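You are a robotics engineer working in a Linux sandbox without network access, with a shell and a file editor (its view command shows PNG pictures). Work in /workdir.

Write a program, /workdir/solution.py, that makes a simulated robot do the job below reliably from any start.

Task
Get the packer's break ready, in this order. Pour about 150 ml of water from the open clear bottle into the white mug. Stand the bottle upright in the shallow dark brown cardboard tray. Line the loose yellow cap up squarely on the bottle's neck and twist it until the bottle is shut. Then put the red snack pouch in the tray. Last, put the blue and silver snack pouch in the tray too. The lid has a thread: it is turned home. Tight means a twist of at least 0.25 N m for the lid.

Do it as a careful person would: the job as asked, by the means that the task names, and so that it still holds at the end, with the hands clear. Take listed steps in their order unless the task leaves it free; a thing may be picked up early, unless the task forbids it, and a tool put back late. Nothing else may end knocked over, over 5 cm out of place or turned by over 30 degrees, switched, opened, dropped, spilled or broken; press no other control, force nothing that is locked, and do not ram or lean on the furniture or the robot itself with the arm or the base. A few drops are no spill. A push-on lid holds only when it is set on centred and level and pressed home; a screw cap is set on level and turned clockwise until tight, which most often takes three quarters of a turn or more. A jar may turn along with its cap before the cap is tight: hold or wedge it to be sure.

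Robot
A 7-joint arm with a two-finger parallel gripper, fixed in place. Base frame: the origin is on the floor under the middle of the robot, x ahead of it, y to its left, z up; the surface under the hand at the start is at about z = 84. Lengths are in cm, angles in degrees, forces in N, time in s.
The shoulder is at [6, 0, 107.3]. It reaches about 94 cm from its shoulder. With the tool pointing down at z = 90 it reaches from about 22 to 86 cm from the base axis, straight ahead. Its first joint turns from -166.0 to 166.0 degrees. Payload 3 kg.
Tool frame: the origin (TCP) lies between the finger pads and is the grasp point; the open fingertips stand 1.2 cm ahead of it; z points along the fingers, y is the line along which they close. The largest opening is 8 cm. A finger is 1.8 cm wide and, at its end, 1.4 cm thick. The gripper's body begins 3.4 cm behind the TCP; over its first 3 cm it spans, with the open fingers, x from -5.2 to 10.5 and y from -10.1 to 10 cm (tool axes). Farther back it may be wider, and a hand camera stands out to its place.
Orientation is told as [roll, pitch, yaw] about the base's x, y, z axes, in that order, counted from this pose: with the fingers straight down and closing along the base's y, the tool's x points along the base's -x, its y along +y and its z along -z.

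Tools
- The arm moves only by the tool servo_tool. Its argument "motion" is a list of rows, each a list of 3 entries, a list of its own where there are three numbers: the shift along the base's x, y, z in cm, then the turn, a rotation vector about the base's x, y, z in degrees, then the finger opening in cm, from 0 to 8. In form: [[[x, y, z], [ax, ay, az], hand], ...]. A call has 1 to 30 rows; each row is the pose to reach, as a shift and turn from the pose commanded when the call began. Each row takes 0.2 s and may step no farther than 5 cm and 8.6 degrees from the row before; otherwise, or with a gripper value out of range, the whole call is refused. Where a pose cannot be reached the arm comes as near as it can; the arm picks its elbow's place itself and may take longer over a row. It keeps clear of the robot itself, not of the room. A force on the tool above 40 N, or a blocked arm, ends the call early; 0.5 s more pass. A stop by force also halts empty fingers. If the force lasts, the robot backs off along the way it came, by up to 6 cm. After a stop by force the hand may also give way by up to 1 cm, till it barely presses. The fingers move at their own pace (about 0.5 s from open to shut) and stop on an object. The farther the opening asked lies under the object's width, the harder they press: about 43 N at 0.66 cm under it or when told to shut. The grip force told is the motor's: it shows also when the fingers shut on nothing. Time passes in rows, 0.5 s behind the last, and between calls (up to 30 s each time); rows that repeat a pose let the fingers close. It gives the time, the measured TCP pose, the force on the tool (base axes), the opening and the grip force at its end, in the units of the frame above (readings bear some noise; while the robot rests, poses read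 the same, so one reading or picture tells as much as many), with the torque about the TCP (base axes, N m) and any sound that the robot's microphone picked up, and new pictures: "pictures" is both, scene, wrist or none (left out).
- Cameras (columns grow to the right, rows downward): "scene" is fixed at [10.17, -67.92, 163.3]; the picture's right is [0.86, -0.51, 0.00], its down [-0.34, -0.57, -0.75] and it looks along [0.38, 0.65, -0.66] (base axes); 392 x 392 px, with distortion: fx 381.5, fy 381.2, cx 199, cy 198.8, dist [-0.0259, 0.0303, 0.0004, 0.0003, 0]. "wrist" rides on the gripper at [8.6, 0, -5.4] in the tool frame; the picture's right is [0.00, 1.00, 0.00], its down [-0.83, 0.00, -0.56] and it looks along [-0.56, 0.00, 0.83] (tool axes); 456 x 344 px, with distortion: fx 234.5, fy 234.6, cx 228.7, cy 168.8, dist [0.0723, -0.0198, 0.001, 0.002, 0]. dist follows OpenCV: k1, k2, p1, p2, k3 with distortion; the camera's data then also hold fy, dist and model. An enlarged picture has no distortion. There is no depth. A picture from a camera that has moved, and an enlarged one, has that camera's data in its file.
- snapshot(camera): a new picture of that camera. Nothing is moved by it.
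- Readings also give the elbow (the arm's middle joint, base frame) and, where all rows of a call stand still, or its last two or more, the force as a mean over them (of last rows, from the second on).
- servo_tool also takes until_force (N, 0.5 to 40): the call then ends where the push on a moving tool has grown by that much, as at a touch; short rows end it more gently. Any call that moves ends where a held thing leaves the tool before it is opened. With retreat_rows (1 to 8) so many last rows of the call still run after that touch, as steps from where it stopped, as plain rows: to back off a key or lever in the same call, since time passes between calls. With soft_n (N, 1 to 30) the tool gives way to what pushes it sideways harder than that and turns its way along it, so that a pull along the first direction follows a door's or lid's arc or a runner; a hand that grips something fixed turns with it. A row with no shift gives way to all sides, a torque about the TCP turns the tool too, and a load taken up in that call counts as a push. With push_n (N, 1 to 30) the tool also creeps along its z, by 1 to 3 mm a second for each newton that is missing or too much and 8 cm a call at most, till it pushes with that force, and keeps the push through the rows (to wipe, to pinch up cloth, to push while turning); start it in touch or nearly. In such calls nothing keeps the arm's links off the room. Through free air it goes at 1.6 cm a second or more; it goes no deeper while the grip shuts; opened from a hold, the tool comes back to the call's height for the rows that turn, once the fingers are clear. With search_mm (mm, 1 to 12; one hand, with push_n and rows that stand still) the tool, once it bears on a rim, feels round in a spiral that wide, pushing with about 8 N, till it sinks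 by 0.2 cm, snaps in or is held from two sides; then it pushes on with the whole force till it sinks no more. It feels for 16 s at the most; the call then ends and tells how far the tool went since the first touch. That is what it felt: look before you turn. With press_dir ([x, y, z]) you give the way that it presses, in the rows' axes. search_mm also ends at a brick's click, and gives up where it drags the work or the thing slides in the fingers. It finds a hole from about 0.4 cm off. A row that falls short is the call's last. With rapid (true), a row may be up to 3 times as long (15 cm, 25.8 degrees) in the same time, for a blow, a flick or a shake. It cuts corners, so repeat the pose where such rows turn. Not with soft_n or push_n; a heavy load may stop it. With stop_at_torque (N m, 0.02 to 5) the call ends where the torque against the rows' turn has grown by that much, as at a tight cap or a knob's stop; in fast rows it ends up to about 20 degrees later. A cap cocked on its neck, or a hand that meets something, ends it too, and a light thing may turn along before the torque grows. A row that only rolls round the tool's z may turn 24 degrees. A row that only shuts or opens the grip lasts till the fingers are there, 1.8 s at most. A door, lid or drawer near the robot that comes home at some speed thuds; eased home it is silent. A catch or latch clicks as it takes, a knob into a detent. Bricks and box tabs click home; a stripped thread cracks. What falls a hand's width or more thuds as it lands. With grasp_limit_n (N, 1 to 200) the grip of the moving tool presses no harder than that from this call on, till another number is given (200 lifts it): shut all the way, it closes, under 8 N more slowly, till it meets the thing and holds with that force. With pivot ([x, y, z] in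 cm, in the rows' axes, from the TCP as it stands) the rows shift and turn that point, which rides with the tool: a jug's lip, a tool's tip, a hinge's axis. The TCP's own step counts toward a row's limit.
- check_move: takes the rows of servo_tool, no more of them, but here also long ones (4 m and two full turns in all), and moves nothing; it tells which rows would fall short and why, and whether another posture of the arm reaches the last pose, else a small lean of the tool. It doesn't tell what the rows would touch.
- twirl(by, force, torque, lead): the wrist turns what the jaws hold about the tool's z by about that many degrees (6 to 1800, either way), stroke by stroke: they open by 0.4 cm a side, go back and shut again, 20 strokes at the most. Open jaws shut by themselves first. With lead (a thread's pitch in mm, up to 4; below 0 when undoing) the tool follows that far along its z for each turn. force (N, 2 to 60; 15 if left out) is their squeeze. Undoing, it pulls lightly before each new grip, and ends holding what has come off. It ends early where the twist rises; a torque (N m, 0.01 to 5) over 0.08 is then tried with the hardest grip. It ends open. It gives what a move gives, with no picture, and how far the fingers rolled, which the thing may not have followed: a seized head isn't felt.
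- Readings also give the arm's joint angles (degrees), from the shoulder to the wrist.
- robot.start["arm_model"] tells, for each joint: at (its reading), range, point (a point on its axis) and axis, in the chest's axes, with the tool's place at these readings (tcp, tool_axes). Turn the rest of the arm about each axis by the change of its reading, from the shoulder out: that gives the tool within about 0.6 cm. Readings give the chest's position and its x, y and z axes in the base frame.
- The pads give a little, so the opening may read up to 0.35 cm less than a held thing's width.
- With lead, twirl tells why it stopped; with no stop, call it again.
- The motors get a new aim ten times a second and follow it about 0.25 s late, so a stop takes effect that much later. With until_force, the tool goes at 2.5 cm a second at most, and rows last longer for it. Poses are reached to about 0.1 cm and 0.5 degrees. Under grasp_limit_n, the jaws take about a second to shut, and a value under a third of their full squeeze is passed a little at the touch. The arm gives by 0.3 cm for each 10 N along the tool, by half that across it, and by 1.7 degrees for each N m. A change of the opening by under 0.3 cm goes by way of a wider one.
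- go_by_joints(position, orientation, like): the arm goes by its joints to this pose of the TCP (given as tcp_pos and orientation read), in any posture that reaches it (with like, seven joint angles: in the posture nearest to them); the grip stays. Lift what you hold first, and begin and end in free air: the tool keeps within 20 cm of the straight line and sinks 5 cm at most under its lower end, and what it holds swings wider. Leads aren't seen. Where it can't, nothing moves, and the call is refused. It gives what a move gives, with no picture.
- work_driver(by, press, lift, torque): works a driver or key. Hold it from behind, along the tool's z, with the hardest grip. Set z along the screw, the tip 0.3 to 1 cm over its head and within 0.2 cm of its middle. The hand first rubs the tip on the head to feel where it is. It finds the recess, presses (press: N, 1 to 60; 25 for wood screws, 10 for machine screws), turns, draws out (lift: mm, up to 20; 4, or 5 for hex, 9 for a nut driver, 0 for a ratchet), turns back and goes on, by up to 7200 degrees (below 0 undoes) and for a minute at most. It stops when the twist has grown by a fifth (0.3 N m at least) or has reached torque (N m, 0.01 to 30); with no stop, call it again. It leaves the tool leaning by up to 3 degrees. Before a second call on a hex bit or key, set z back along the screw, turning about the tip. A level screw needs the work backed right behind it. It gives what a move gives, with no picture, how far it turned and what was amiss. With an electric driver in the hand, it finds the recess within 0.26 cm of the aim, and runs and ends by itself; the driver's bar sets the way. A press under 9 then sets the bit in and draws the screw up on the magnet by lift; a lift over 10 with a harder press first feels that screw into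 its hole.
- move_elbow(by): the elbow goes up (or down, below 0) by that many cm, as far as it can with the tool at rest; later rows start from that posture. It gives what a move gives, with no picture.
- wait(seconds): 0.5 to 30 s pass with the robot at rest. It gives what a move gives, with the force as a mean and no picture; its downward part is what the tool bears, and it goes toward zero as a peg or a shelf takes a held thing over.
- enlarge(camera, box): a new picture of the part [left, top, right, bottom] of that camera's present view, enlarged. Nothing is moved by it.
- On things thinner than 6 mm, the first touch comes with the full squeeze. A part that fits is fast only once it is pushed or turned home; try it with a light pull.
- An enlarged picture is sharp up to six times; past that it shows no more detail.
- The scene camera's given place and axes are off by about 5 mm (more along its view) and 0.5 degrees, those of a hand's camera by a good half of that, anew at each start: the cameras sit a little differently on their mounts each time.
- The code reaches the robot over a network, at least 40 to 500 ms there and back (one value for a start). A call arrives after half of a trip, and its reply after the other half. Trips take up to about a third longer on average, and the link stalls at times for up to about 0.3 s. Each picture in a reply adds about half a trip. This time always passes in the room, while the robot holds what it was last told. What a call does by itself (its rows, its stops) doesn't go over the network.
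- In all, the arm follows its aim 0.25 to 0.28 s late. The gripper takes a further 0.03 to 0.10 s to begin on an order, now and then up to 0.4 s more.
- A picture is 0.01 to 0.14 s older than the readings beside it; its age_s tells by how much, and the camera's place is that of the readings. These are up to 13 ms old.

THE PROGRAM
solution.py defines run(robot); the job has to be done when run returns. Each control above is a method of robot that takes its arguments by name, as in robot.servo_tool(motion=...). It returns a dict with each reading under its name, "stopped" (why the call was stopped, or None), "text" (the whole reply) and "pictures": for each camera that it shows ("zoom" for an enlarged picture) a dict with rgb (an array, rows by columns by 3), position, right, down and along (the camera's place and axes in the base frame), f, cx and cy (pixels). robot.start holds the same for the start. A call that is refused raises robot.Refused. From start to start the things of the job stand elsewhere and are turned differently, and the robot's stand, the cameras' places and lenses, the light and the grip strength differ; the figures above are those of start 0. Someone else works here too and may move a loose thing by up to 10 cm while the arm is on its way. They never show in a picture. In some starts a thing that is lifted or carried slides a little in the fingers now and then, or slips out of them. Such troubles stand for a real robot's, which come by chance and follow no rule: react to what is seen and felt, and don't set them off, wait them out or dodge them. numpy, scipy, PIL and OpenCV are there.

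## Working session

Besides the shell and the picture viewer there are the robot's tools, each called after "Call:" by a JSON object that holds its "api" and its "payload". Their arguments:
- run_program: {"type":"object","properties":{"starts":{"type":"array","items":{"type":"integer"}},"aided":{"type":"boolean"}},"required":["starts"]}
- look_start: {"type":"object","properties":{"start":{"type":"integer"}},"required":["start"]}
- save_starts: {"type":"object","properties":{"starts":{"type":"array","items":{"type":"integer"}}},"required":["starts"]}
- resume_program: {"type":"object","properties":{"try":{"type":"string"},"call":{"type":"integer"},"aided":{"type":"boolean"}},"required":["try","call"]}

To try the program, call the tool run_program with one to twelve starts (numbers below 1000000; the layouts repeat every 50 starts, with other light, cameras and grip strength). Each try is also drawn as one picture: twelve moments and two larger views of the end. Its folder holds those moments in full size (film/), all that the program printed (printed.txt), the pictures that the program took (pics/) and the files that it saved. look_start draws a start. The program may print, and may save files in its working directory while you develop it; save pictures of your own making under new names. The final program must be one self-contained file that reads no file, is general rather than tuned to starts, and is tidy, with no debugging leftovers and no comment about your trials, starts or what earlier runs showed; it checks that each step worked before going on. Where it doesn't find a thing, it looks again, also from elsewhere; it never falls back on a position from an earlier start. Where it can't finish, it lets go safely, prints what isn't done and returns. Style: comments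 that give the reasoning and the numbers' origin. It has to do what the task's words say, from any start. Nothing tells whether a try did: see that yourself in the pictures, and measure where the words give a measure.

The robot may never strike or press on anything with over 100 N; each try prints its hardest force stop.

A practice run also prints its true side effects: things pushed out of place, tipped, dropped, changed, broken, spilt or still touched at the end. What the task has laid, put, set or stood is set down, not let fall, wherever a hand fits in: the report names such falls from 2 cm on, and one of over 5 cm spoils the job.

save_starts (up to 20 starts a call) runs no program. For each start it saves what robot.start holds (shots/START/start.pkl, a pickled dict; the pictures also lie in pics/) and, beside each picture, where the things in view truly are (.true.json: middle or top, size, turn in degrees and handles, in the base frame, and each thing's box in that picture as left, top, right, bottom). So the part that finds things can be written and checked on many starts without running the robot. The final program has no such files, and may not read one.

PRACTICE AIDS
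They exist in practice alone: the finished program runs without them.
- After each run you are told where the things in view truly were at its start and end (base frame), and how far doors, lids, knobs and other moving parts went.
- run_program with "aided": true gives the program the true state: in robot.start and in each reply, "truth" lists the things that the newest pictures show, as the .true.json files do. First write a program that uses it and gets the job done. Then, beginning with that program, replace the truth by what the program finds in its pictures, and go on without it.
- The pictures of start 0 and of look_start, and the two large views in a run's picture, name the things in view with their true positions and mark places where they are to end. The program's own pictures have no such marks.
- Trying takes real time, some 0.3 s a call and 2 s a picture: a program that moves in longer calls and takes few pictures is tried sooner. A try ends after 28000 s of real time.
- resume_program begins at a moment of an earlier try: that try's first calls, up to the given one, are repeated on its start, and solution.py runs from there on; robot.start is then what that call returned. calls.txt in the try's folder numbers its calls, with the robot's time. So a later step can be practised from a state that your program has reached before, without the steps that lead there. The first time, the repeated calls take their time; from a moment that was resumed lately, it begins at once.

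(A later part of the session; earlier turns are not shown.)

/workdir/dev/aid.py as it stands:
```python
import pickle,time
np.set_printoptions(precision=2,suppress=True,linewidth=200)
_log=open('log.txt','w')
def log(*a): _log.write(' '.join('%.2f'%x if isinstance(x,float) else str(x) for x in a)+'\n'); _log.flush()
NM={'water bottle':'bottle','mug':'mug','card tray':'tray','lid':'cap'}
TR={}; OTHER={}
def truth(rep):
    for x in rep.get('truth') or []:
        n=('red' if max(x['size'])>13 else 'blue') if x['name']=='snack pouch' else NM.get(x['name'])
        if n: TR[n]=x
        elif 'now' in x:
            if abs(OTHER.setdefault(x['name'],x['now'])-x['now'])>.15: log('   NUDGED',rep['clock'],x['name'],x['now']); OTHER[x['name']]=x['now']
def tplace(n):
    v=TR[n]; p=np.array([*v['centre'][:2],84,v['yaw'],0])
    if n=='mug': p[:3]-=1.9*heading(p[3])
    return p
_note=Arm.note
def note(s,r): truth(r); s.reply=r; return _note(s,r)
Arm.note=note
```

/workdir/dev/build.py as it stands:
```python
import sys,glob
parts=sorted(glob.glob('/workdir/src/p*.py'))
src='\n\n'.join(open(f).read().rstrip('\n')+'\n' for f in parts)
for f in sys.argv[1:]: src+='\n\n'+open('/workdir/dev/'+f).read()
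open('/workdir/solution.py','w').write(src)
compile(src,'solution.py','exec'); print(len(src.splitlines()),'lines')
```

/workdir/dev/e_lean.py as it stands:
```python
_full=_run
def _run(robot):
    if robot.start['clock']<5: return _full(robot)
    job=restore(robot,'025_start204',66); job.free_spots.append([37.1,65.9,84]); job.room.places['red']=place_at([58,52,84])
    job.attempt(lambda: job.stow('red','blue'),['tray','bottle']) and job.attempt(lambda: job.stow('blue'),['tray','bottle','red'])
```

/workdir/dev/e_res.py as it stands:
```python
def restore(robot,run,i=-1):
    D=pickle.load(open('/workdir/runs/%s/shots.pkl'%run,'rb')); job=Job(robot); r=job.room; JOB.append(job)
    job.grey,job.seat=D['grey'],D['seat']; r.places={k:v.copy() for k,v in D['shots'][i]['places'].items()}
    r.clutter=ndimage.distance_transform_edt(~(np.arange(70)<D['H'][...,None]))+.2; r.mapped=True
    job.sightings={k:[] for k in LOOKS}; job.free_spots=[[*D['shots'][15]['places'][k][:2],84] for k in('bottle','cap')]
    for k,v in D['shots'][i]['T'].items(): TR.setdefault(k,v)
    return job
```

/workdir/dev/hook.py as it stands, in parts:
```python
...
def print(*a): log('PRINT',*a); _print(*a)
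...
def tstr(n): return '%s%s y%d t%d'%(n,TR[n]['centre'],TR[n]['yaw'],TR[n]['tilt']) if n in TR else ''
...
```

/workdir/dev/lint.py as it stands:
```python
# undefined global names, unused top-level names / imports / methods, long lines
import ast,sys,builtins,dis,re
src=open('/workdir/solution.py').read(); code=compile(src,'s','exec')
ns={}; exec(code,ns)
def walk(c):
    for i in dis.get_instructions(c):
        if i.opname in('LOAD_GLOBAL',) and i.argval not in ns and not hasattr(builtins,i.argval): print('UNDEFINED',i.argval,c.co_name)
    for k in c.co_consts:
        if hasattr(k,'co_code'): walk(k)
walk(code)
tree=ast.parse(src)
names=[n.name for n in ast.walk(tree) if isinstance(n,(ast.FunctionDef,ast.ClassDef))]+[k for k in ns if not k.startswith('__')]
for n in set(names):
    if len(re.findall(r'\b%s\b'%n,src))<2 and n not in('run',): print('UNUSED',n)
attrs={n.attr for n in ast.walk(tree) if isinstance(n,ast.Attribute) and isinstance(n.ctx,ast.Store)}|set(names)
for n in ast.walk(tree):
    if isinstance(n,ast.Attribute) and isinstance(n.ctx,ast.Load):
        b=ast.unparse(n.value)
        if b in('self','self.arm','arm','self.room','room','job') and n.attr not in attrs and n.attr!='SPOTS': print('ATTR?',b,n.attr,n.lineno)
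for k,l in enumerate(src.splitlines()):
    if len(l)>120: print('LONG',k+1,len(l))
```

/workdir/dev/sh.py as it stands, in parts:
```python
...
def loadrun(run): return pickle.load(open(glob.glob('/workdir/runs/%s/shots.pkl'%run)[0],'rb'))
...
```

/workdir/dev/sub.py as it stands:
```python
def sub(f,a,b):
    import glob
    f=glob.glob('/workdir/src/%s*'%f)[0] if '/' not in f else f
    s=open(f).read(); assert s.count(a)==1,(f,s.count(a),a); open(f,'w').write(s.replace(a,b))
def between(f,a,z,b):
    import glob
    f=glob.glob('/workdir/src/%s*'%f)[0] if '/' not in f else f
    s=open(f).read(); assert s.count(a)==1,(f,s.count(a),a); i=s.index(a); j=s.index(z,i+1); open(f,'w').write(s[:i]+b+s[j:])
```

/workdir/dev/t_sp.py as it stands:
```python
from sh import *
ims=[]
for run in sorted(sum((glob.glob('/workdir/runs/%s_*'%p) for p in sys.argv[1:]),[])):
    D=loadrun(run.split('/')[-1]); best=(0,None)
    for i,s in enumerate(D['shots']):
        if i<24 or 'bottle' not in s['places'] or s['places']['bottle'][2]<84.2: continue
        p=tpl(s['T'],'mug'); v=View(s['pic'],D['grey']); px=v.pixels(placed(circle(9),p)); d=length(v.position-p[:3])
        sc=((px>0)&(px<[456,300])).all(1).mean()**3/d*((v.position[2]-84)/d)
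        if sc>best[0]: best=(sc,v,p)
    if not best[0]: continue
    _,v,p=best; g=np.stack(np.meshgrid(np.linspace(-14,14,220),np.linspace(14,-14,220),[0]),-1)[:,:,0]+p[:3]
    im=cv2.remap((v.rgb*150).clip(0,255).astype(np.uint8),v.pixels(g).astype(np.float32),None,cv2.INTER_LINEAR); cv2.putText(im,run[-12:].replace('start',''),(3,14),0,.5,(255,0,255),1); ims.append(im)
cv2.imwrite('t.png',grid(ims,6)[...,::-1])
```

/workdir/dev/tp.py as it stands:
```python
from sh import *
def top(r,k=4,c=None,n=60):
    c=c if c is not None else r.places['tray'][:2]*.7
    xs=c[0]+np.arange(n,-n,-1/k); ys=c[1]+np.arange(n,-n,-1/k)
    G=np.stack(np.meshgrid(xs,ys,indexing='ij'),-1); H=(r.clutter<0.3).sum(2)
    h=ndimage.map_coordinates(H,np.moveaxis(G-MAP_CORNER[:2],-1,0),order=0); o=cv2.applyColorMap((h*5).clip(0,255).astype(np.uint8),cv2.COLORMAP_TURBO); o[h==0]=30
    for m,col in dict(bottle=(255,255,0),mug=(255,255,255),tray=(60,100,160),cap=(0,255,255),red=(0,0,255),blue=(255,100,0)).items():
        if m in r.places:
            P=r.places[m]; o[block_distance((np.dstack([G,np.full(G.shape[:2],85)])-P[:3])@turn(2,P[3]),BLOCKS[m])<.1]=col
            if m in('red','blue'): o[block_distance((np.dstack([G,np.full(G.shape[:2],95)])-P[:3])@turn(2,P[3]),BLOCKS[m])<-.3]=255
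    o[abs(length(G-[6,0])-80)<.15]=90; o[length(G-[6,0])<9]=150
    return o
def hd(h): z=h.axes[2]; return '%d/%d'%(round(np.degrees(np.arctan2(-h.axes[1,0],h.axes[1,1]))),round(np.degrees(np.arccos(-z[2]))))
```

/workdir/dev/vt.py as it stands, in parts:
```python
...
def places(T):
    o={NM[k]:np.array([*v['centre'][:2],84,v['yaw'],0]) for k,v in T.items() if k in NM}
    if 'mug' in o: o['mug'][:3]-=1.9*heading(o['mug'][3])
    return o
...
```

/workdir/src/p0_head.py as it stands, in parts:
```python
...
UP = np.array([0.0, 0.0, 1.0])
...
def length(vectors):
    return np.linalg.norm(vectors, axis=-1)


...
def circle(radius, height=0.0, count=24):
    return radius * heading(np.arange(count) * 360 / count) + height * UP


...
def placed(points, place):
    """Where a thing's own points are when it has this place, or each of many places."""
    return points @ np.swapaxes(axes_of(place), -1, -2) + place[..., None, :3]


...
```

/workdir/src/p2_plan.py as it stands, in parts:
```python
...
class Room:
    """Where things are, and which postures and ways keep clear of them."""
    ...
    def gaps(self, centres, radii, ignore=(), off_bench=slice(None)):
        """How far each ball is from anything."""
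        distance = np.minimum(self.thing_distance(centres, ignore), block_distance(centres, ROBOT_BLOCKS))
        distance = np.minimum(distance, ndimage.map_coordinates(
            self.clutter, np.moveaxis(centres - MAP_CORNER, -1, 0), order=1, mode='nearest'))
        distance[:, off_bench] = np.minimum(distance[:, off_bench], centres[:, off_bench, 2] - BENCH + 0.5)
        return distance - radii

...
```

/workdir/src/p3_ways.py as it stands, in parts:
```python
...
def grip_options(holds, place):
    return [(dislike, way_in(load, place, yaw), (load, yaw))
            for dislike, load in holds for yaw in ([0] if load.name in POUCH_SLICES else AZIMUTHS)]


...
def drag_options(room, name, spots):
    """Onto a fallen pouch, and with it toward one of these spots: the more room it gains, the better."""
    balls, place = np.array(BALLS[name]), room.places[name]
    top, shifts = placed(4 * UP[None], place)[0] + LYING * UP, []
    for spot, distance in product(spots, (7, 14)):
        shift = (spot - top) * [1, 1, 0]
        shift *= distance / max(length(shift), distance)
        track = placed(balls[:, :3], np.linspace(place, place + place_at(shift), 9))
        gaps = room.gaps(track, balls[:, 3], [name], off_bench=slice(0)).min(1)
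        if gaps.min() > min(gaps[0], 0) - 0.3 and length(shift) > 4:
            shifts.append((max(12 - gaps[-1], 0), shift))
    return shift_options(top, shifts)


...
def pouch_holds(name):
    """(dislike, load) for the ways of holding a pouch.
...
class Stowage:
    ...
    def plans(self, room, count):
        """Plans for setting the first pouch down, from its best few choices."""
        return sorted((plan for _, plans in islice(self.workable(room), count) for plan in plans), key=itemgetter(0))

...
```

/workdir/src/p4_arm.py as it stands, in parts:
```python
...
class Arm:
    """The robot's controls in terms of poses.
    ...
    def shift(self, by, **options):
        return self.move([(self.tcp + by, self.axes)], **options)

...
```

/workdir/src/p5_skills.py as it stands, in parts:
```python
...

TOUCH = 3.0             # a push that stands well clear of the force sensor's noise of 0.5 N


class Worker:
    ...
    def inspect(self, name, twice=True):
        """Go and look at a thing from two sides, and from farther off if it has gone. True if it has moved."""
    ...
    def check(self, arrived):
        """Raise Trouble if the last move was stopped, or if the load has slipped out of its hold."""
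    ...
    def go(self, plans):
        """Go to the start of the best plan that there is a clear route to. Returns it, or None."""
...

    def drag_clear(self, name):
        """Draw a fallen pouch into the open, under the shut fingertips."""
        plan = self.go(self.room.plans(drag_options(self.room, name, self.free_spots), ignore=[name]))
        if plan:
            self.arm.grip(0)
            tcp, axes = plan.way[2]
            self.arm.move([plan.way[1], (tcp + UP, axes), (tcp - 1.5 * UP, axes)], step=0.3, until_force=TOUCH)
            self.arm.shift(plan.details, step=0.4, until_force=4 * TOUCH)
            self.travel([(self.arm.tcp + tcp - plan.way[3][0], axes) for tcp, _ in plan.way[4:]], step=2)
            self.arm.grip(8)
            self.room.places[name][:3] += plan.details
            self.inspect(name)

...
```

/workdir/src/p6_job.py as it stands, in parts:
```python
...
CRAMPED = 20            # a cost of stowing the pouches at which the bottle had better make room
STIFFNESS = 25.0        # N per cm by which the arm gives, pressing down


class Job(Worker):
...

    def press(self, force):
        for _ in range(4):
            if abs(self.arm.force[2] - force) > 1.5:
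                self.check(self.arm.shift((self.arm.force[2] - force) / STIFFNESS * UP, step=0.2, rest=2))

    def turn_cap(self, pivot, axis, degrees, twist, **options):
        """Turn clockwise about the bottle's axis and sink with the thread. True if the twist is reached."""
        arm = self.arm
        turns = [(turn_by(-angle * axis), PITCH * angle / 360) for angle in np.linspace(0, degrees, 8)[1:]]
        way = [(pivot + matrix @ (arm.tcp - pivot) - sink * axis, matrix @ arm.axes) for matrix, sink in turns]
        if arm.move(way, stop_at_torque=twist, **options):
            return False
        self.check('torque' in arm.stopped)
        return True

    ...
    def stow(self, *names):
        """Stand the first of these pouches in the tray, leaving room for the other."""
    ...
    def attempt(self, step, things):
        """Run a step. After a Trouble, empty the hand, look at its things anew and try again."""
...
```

Call:
{"api": "resume_program", "payload": {"try": "025_start204", "call": 284, "aided": true}}

```text
start 204: the program ran to its end; ended at 900 s after 102 calls; force stops 0; side effects: none; picture: runs/033_start204/film.png
truly, at the start (base frame, cm): water bottle middle [25.6, 40.7, 94.6], turned -105.0 degrees; mug middle [44.2, 33.8, 88.7], turned 52.0 degrees; card tray inside top [56.9, 53.6, 84.4], turned 37.0 degrees; snack pouch middle [37.1, 65.9, 91.1], turned 104.0 degrees; card tray middle [56.9, 53.6, 86.7], turned 37.0 degrees; snack pouch middle [54.6, 29.7, 89.5], turned 15.0 degrees; lid middle [22.6, 50.9, 84.6], turned -45.0 degrees
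truly, at the end (base frame, cm): water bottle middle [62.7, 54.8, 95.0], turned -110.0 degrees; mug middle [44.2, 33.8, 88.7], turned 52.0 degrees; card tray inside top [56.6, 53.0, 84.4], turned 38.0 degrees; snack pouch middle [51.9, 53.1, 91.4], turned 41.0 degrees; card tray middle [56.6, 53.0, 86.7], turned 38.0 degrees; snack pouch middle [55.5, 48.4, 89.9], turned 4.0 degrees; lid middle [62.7, 54.8, 105.4], turned 75.0 degrees; huge carton right flap middle [31.5, 97.5, 97.5], turned to 241.0 degrees (shut 0.0, open 150.0); wide carton right flap middle [31.7, 99.1, 104.0], turned to 226.2 degrees (shut 0.0, open 150.0); ochre carton right flap middle [29.6, 99.3, 110.3], turned to 217.2 degrees (shut 0.0, open 150.0); large carton right flap middle [28.3, 101.3, 113.9], turned to 214.3 degrees (shut 0.0, open 150.0); small carton left flap middle [73.4, 32.0, 99.0], turned to 108.0 degrees (shut 0.0, open 110.0)
truly, parts that move: small carton left flap turns from 0 (shut) to 110 (open) degrees: 108 at the start, 108 to 108 on the way, 108 at the end; ochre carton right flap turns from 0 (shut) to 150 (open) degrees: 217.2 at the start, 217.2 to 217.2 on the way, 217.2 at the end; wide carton right flap turns from 0 (shut) to 150 (open) degrees: 226.2 at the start, 226.2 to 226.2 on the way, 226.2 at the end; huge carton right flap turns from 0 (shut) to 150 (open) degrees: 241 at the start, 241 to 241 on the way, 241 at the end; large carton right flap turns from 0 (shut) to 150 (open) degrees: 214.3 at the start, 214.3 to 214.3 on the way, 214.3 at the end; tall carton right flap turns from 0 (shut) to 150 (open) degrees: 213.3 at the start, 213.3 to 213.3 on the way, 213.3 at the end; small carton front flap turns from 0 (shut) to 110 (open) degrees: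 104 at the start, 104 to 104 on the way, 104 at the end; small carton back flap turns from 0 (shut) to 110 (open) degrees: 102 at the start, 102 to 102 on the way, 102 at the end
```

```bash
cd /workdir; grep -v -E "still_there|Plan\([0-9.]+ None" runs/033*/log.txt | cut -c1-190
```

```text
<red 0.69 #3>  664   inspect(red) -> False [ 68.55  43.94  86.3  243.01  60.  ] ERR 5.25 -2.86 -4 tilt58 cpu5
  664  inspect(red) -> True [ 68.55  43.94  86.3  243.01  60.  ] ERR 5.25 -2.86 -4 tilt58 cpu9
  664   go([0]) -> None  
  664  make_room(<<run_path>.Stowage object at 0x7fde997ec590>) -> None  cpu33
~~~  705  go([12]) -> Plan(11.8 (red:70/82,0) q[ 39  27 -11  83  36  69  50])  
  720  lift() -> None w4.31 sq10 foot[70.66 38.49 98.14] red[65.1, 40.9, 101.6] y-106 t54 
~~  728   go([59]) -> Plan(25.4 30.00 q[ 79  22  -5 100 -35 133 -31])  
  735   set_down(13.92) -> 84.20 w4.11 sq12 foot[28.25 36.1  84.2 ] red[28.5, 36.1, 91.2] y63 t3 
  739  put_aside(f) -> None  
<red 0.54 #7>  746  inspect(red) -> True [28.82 36.2  84.   61.72  0.  ] ERR 0.02 0.10 -1 cpu5
~~  760  go([36]) -> Plan(27.1 (red:90/40,0) q[-40  26 128 131 -53  94 -47])  
  787  lift() -> None w5.11 sq12 foot[28.93 36.1  96.09] red[29.0, 36.3, 103.2] y64 t2 
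~  792  go([38]) -> Plan(12.7 (red:90/40,[51.59 52.88 84.4  38.    0.  ],0) q[ 40  43  36  60 -58 105 -60])  
  799  set_down(10) -> 84.36 w5.11 sq12 foot[51.59 52.83 84.36] red[51.7, 53.0, 91.5] y41 t2 
<red 0.58 #12>  809  inspect(red) -> False [51.95 53.27 84.4  31.23  0.  ] ERR 0.05 0.17 -9 cpu4
<tra 0.78 #14>  818  inspect(tray) -> False [56.53 53.06 84.   38.04  0.  ] ERR -0.07 0.06 0 
  818 stow(red,blue) -> None  cpu81
<blu 0.73 #16>  825  inspect(blue) -> False [54.44 29.69 84.   15.88  0.  ] ERR -0.16 -0.01 0 cpu7
  825  make_room(<<run_path>.Stowage object at 0x7fde997b7b10>) -> None  
~~   POSTURE 846.60 [ 57.   1. -43. 117.  44.  70.  70.] [ 51.   1. -37. 117.  43.  70.  70.] None
  848  go([200]) -> Plan(9.7 (blue:-90/40,0) q[ 57   1 -43 117  44  70  70])  
  863  lift() -> None w6.01 sq11 foot[54.37 29.66 95.82] blue[54.4, 29.7, 101.2] y12 t2 
~  867  go([89]) -> Plan(6.9 (blue:-90/40,[55.17 48.31 84.4   8.04  0.  ],0) q[ 75  18 -43 102  59  58  88])  
  874  set_down(10) -> 84.60 w6.01 sq11 foot[55.35 48.34 84.6 ] blue[55.4, 48.4, 90.0] y4 t2 
<blu 0.47 #21>  884  inspect(blue) -> False [55.57 48.46 84.4   3.06  0.  ] ERR 0.07 0.06 0 cpu5
<tra 0.71 #23>  900  inspect(tray) -> False [56.51 52.94 84.   37.41  0.  ] ERR -0.09 -0.06 0 
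  900 stow(blue) -> None  cpu23
```

```bash
cd /workdir; sed -n 1,12p runs/033*/log.txt | cut -c1-170; cd dev; cat > t_dr.py <<'E'
from tp import *
import time
D=loadrun('033_start204'); r=Room(); r.clutter=ndimage.distance_transform_edt(~(np.arange(70)<D['H'][...,None]))+.2
r.places=D['shots'][4]['places']; print(r.places)
spots=[[25.6,40.7,84],[22.6,50.9,84],[37.1,65.9,84]]
print(len(r.plans(grip_options(pouch_holds('red'),r.places['red']),ignore=['red'])),len(drag_options(r,'red',spots)))
E
python3 t_dr.py
```

```text
~  648   go([169]) -> Plan(1.1 None q[ 78  23 -29 107 -57  34 -82])  
<red 0.68 #1>~~  662    go([149]) -> Plan(0.5 None q[-12  29  51 111 -99  18 -94])  
<red 0.69 #3>  664   inspect(red) -> False [ 68.55  43.94  86.3  243.01  60.  ] ERR 5.25 -2.86 -4 tilt58 cpu5
  664  inspect(red) -> True [ 68.55  43.94  86.3  243.01  60.  ] ERR 5.25 -2.86 -4 tilt58 cpu9
  664   go([0]) -> None  
  664  make_room(<<run_path>.Stowage object at 0x7fde997ec590>) -> None  cpu33
~~~  705  go([12]) -> Plan(11.8 (red:70/82,0) q[ 39  27 -11  83  36  69  50])  
<0.69 #4><0.68 #4>  707  still_there(red) -> True [ 68.55  43.94  86.3  243.01  60.  ] ERR 5.25 -2.86 -4 tilt58 
<0.64 #5><0.66 #5>  710  still_there(red) -> True [ 68.6   44.01  86.3  243.51  60.  ] ERR 5.30 -2.79 -4 tilt58 
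  720  lift() -> None w4.31 sq10 foot[70.66 38.49 98.14] red[65.1, 40.9, 101.6] y-106 t54 
~~  728   go([59]) -> Plan(25.4 30.00 q[ 79  22  -5 100 -35 133 -31])  
  735   set_down(13.92) -> 84.20 w4.11 sq12 foot[28.25 36.1  84.2 ] red[28.5, 36.1, 91.2] y63 t3 
{'mug': array([43.01, 32.47, 84.  , 48.7 ,  0.  ]), 'tray': array([56.53, 53.06, 84.  , 38.  ,  0.  ]), 'blue': array([54.37, 29.69, 84.  , 14.8 ,  0.  ]), 'bottle': array([62.71, 54.85, 84.4 ,  0.  ,  0.  ]), 'cap': array([ 62.71,  54.85, 104.73,   0.  ,   0.  ]), 'red': array([ 68.55,  43.94,  86.3 , 243.01,  60.  ])}
12 0
```

```bash
cd /workdir/dev; python3 - <<'E'
from sub import *
sub('p5','''        plan = self.go(self.room.plans(drag_options(self.room, name, self.free_spots), ignore=[name]))
''','''        spots = [*self.free_spots, *placed(circle(24, count=8), self.room.places['tray'])]     # all on the bench
        plan = self.go(self.room.plans(drag_options(self.room, name, spots), ignore=[name]))
''')
sub('/workdir/dev/e_lean.py',"""    job.attempt(lambda: job.stow('red','blue'),['tray','bottle']) and job.attempt(lambda: job.stow('blue'),['tray','bottle','red'])""",
"""    robot.servo_tool(motion=[[[0,0,0],[0,0,0],8]],grasp_limit_n=200); job.reached_for['red']=2; job.attempt(lambda: job.stow('red','blue'),['tray','bottle'])""")
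E
cd ..; python3 dev/build.py aid.py hook.py e_res.py e_lean.py
```

```text
1882 lines
```

Call:
{"api": "resume_program", "payload": {"try": "025_start204", "call": 284, "aided": true}}

```text
start 204: the program ran to its end; ended at 991 s after 141 calls; force stops 0; side effects: none; picture: runs/034_start204/film.png
truly, at the start (base frame, cm): water bottle middle [25.6, 40.7, 94.6], turned -105.0 degrees; mug middle [44.2, 33.8, 88.7], turned 52.0 degrees; card tray inside top [56.9, 53.6, 84.4], turned 37.0 degrees; snack pouch middle [37.1, 65.9, 91.1], turned 104.0 degrees; card tray middle [56.9, 53.6, 86.7], turned 37.0 degrees; snack pouch middle [54.6, 29.7, 89.5], turned 15.0 degrees; lid middle [22.6, 50.9, 84.6], turned -45.0 degrees
truly, at the end (base frame, cm): water bottle middle [62.7, 54.8, 95.0], turned -110.0 degrees; mug middle [44.2, 33.8, 88.7], turned 52.0 degrees; card tray inside top [56.6, 53.1, 84.4], turned 37.0 degrees; snack pouch middle [55.4, 52.7, 91.4], turned 119.0 degrees; card tray middle [56.6, 53.1, 86.7], turned 37.0 degrees; snack pouch middle [54.6, 29.7, 89.5], turned 15.0 degrees; lid middle [62.7, 54.8, 105.4], turned 75.0 degrees; small carton left flap middle [73.4, 32.0, 99.0], turned to 108.0 degrees (shut 0.0, open 110.0); huge carton right flap middle [31.5, 97.5, 97.5], turned to 241.0 degrees (shut 0.0, open 150.0); wide carton right flap middle [31.7, 99.1, 104.0], turned to 226.2 degrees (shut 0.0, open 150.0)
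truly, parts that move: small carton left flap turns from 0 (shut) to 110 (open) degrees: 108 at the start, 108 to 108 on the way, 108 at the end; small carton back flap turns from 0 (shut) to 110 (open) degrees: 102 at the start, 102 to 102 on the way, 102 at the end; small carton front flap turns from 0 (shut) to 110 (open) degrees: 104 at the start, 104 to 104 on the way, 104 at the end; huge carton right flap turns from 0 (shut) to 150 (open) degrees: 241 at the start, 241 to 241 on the way, 241 at the end; wide carton right flap turns from 0 (shut) to 150 (open) degrees: 226.2 at the start, 226.2 to 226.2 on the way, 226.2 at the end; ochre carton right flap turns from 0 (shut) to 150 (open) degrees: 217.2 at the start, 217.2 to 217.2 on the way, 217.2 at the end; large carton right flap turns from 0 (shut) to 150 (open) degrees: 214.3 at the start, 214.3 to 214.3 on the way, 214.3 at the end; small carton right flap turns from 0 (shut) to 110 (open) degrees: 98 at the start, 98 to 98 on the way, 98 at the end
Trouble: the red is not in the fingers
```

```bash
cd /workdir; grep -v -E "still_there|Plan\([0-9.]+ None" runs/034*/log.txt | cut -c1-190
```

```text
<red 0.67 #3>  664   inspect(red) -> False [ 68.56  43.98  86.3  243.29  60.  ] ERR 5.26 -2.82 -4 tilt58 cpu4
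  664  inspect(red) -> True [ 68.56  43.98  86.3  243.29  60.  ] ERR 5.26 -2.82 -4 tilt58 cpu9
~  673   go([24]) -> Plan(13.7 [-4.12 -5.66 -0.  ] q[  -6   29   43  113  -39   15 -162])  
<red 0.83 #7>  708    inspect(red) -> False [ 68.18  43.04  86.3  238.34  60.  ] ERR 5.28 -3.06 2 tilt58 cpu4
  708   inspect(red) -> True [ 68.18  43.04  86.3  238.34  60.  ] ERR 5.28 -3.06 2 tilt58 cpu8
  708  drag_clear(red) -> None  cpu9
  708   go([0]) -> None  
  708  make_room(<<run_path>.Stowage object at 0x7fc0379f0590>) -> None  cpu32
~~~  749  go([13]) -> Plan(8.8 (red:80/82,0) q[ 39  34 -12  70  31  80  58])  
   STOP 763.00 [64.01 43.2  99.82] stopped in row 7: the held thing left the tool; the commanded pose is now the measured one
PRINT Trouble: the red is not in the fingers
  768 let_go() -> None  
~   POSTURE 771.10 [ 44.  15.  -9.  64.   6. 125. -13.] [ 39.  14.  -2.  64.   5. 125. -12.] None
<tra 0.71 #11>  778 inspect(tray) -> False [56.54 53.05 84.   36.7   0.  ] ERR -0.06 -0.05 0 
<cap 0.59 #13>  784 inspect(bottle) -> False [62.69 54.87 84.4   0.    0.  ] ERR -0.01 0.07 0 
<red 0.81 #17>  803   inspect(red) -> False [ 68.07  42.58  86.3  292.58  90.  ] ERR 6.77 2.78 0 tilt91 cpu4
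  803  inspect(red) -> True [ 68.07  42.58  86.3  292.58  90.  ] ERR 6.77 2.78 0 tilt91 cpu9
~  810   go([22]) -> Plan(14.4 [ 3.83  1.9  -0.  ] q[  29   19    1  111 -135    1  -45])  
<red 0.82 #21>  843    inspect(red) -> False [ 68.06  42.59  86.3  292.4   90.  ] ERR 6.76 2.79 0 tilt91 cpu5
  843   inspect(red) -> True [ 68.06  42.59  86.3  292.4   90.  ] ERR 6.76 2.79 0 tilt91 cpu10
  843  drag_clear(red) -> None  cpu11
  843   go([0]) -> None  
  843  make_room(<<run_path>.Stowage object at 0x7fc0379bb9d0>) -> None  cpu44
~~  880  go([25]) -> Plan(8.2 (red:80/82,0) q[  8  17  27 105   1  49  11])  
  894  lift() -> None w4.95 sq25 foot[68.5  42.69 98.14] red[61.5, 39.6, 98.3] y-70 t91 
~~  901   go([59]) -> Plan(24.5 30.00 q[ 75  18   3 105 -42 129 -33])  
  908   set_down(13.90) -> 83.54 w4.95 sq24 foot[28.18 36.13 83.54] red[28.3, 36.3, 91.2] y31 t3 
  912  put_aside(f) -> None  
<red 0.57 #25>  921  inspect(red) -> False [28.44 36.54 84.   36.06  0.  ] ERR -0.16 -0.06 3 cpu5
~~  932  go([86]) -> Plan(24.3 (red:90/54,0) q[ 30  10  56 110 -40 109 -35])  
  958  lift() -> None w5.15 sq25 foot[28.63 36.33 96.  ] red[28.7, 36.4, 103.1] y33 t1 
~  962  go([29]) -> Plan(11.7 (red:90/54,[ 55.74  52.46  84.4  111.7    0.  ],0) q[ 42  15   4 107 -74  21 -93])  
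  970  set_down(10) -> 84.38 w5.01 sq22 foot[55.88 52.48 84.38] red[55.9, 52.6, 91.6] y119 t4 
<red 0.70 #30>  980  inspect(red) -> True [ 54.88  53.02  84.4  116.51   0.  ] ERR -0.52 0.32 -2 cpu5
<tra 0.67 #32>  991  inspect(tray) -> False [56.45 53.06 84.   37.53  0.  ] ERR -0.15 -0.04 0 
  991 stow(red,blue) -> None  cpu106
```

```bash
cd /workdir/dev; python3 - <<'E'
from sub import *
between('p6','    def press(self, force)','    def turn_cap(self','')
sub('p6',"STIFFNESS = 25.0        # N per cm by which the arm gives, pressing down\n","")
sub('p5',"noise of 0.5 N\n","noise of 0.5 N\nSTIFFNESS = 25.0        # N per cm by which the arm gives, pressing down\n")
sub('p5','    def drag_clear','''    def press(self, force):
        for _ in range(4):
            if abs(self.arm.force[2] - force) > 1.5:
                self.check(self.arm.shift((self.arm.force[2] - force) / STIFFNESS * UP, step=0.2, rest=2))

    def drag_clear''')
sub('p5',"""            self.arm.shift(plan.details, step=0.4, until_force=4 * TOUCH)""","""            self.press(6)
            self.arm.shift(plan.details, step=0.4, until_force=4 * TOUCH)""")
sub('/workdir/dev/e_lean.py',"""job.reached_for['red']=2; job.attempt(lambda: job.stow('red','blue'),['tray','bottle'])""","""job.inspect('red'); m=Arm.move
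    def mv(s,*a,**k):
        r=m(s,*a,**k)
        if 'until_force' in k or k.get('step')==.2: log('    mv',s.tcp,s.force,(s.stopped or '')[:20],tstr('red'))
        return r
    Arm.move=mv; job.drag_clear('red'); job.drag_clear('red')""")
E
cd ..; python3 dev/build.py aid.py hook.py e_res.py e_lean.py
```

```text
1888 lines
```

Call:
{"api": "resume_program", "payload": {"try": "025_start204", "call": 284, "aided": true}}

```text
start 204: the program ran to its end; ended at 762 s after 54 calls; force stops 0; side effects: none; picture: runs/035_start204/film.png
truly, at the start (base frame, cm): water bottle middle [25.6, 40.7, 94.6], turned -105.0 degrees; mug middle [44.2, 33.8, 88.7], turned 52.0 degrees; card tray inside top [56.9, 53.6, 84.4], turned 37.0 degrees; snack pouch middle [37.1, 65.9, 91.1], turned 104.0 degrees; card tray middle [56.9, 53.6, 86.7], turned 37.0 degrees; snack pouch middle [54.6, 29.7, 89.5], turned 15.0 degrees; lid middle [22.6, 50.9, 84.6], turned -45.0 degrees
truly, at the end (base frame, cm): water bottle middle [62.7, 54.8, 95.0], turned -110.0 degrees; mug middle [44.2, 33.8, 88.7], turned 52.0 degrees; card tray inside top [56.6, 53.1, 84.4], turned 38.0 degrees; snack pouch middle [62.9, 39.8, 87.2], turned -66.0 degrees; card tray middle [56.6, 53.1, 86.7], turned 38.0 degrees; snack pouch middle [54.6, 29.7, 89.5], turned 15.0 degrees; lid middle [62.7, 54.8, 105.4], turned 75.0 degrees; small carton left flap middle [73.4, 32.0, 99.0], turned to 108.0 degrees (shut 0.0, open 110.0); small carton front flap middle [75.1, 20.6, 99.5], turned to 104.0 degrees (shut 0.0, open 110.0); small carton back flap middle [84.6, 30.2, 99.5], turned to 102.0 degrees (shut 0.0, open 110.0); small carton middle [79.9, 25.5, 90.2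], turned -45.0 degrees; small carton right flap middle [86.1, 19.3, 99.1], turned to 98.0 degrees (shut 0.0, open 110.0)
truly, parts that move: small carton left flap turns from 0 (shut) to 110 (open) degrees: 108 at the start, 108 to 108 on the way, 108 at the end; small carton back flap turns from 0 (shut) to 110 (open) degrees: 102 at the start, 102 to 102 on the way, 102 at the end; small carton front flap turns from 0 (shut) to 110 (open) degrees: 104 at the start, 104 to 104 on the way, 104 at the end; huge carton right flap turns from 0 (shut) to 150 (open) degrees: 241 at the start, 241 to 241 on the way, 241 at the end; wide carton right flap turns from 0 (shut) to 150 (open) degrees: 226.2 at the start, 226.2 to 226.2 on the way, 226.2 at the end; ochre carton right flap turns from 0 (shut) to 150 (open) degrees: 217.2 at the start, 217.2 to 217.2 on the way, 217.2 at the end; large carton right flap turns from 0 (shut) to 150 (open) degrees: 214.3 at the start, 214.3 to 214.3 on the way, 214.3 at the end; small carton right flap turns from 0 (shut) to 110 (open) degrees: 98 at the start, 98 to 98 on the way, 98 at the end
```

```bash
cd /workdir; grep -v -E "still_there|Plan\([0-9.]+ None" runs/035*/log.txt | cut -c1-190
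```

```text
<red 0.68 #3>  666  inspect(red) -> False [ 68.87  43.78  86.3  243.    60.  ] ERR 5.57 -3.02 -4 tilt58 cpu5
  666 inspect(red) -> True [ 68.87  43.78  86.3  243.    60.  ] ERR 5.57 -3.02 -4 tilt58 cpu10
~  675  go([20]) -> Plan(13.7 [-4.22 -5.59 -0.  ] q[  -7   29   44  112  -40   15 -162])  
    mv [65.52 45.06 92.97] [-1.  -0.6  0.6] stopped in row 30: t red[63.3, 46.8, 89.8] y-112 t58
    mv [65.46 45.02 92.95] [-0.06 -0.11  5.11]  red[63.3, 46.8, 89.8] y-113 t58
    mv [61.31 39.53 92.73] [-0.1 -0.6 -0.2]  red[60.8, 42.6, 86.4] y-64 t91
<red 0.75 #7>  711   inspect(red) -> False [ 67.47  45.91  86.3  296.22  90.  ] ERR 6.67 3.31 0 tilt91 cpu4
  711  inspect(red) -> True [ 67.47  45.91  86.3  296.22  90.  ] ERR 6.67 3.31 0 tilt91 cpu9
  711 drag_clear(red) -> None  cpu10
~~  721  go([3]) -> Plan(50.3 [ 4.17 -5.62 -0.  ] q[ 82  27 -50 115 -85   1 -67])  
    mv [63.78 44.03 90.4 ] [ 0.5 -0.3  1.6] stopped in row 6: th red[60.8, 42.6, 86.4] y-64 t91
    mv [63.78 44.04 90.38] [-0.08 -0.05  3.87]  red[60.8, 42.6, 86.4] y-64 t91
    mv [63.78 44.04 90.38] [-0.3  -0.48  4.05]  red[60.8, 42.6, 86.4] y-64 t91
    mv [63.78 44.04 90.38] [-0.86 -0.3   6.5 ]  red[60.8, 42.6, 86.4] y-64 t91
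    mv [68.   38.37 90.13] [-0.2 -0.3  0. ]  red[62.9, 39.8, 87.2] y-66 t88
<red 0.49 #11>  761   inspect(red) -> True [ 70.32  42.93  86.3  121.46 -90.  ] ERR 7.42 3.13 -172 tilt88 cpu5
  761  inspect(red) -> True [ 70.32  42.93  86.3  121.46 -90.  ] ERR 7.42 3.13 -172 tilt88 cpu9
  761 drag_clear(red) -> None  cpu10
```

```bash
cd /workdir/dev; python3 - <<'E'
from sub import *
sub('p3',"if gaps.min() > min(gaps[0], 0) - 0.3 and length(shift) > 4:","if gaps.min() > min(gaps[0], 0) - 0.3 and gaps[-1] > gaps[0] + 1:")
E
cd ..
python3 dev/build.py; python3 dev/lint.py; python3 dev/build.py aid.py hook.py
```

```text
1767 lines
1867 lines
```

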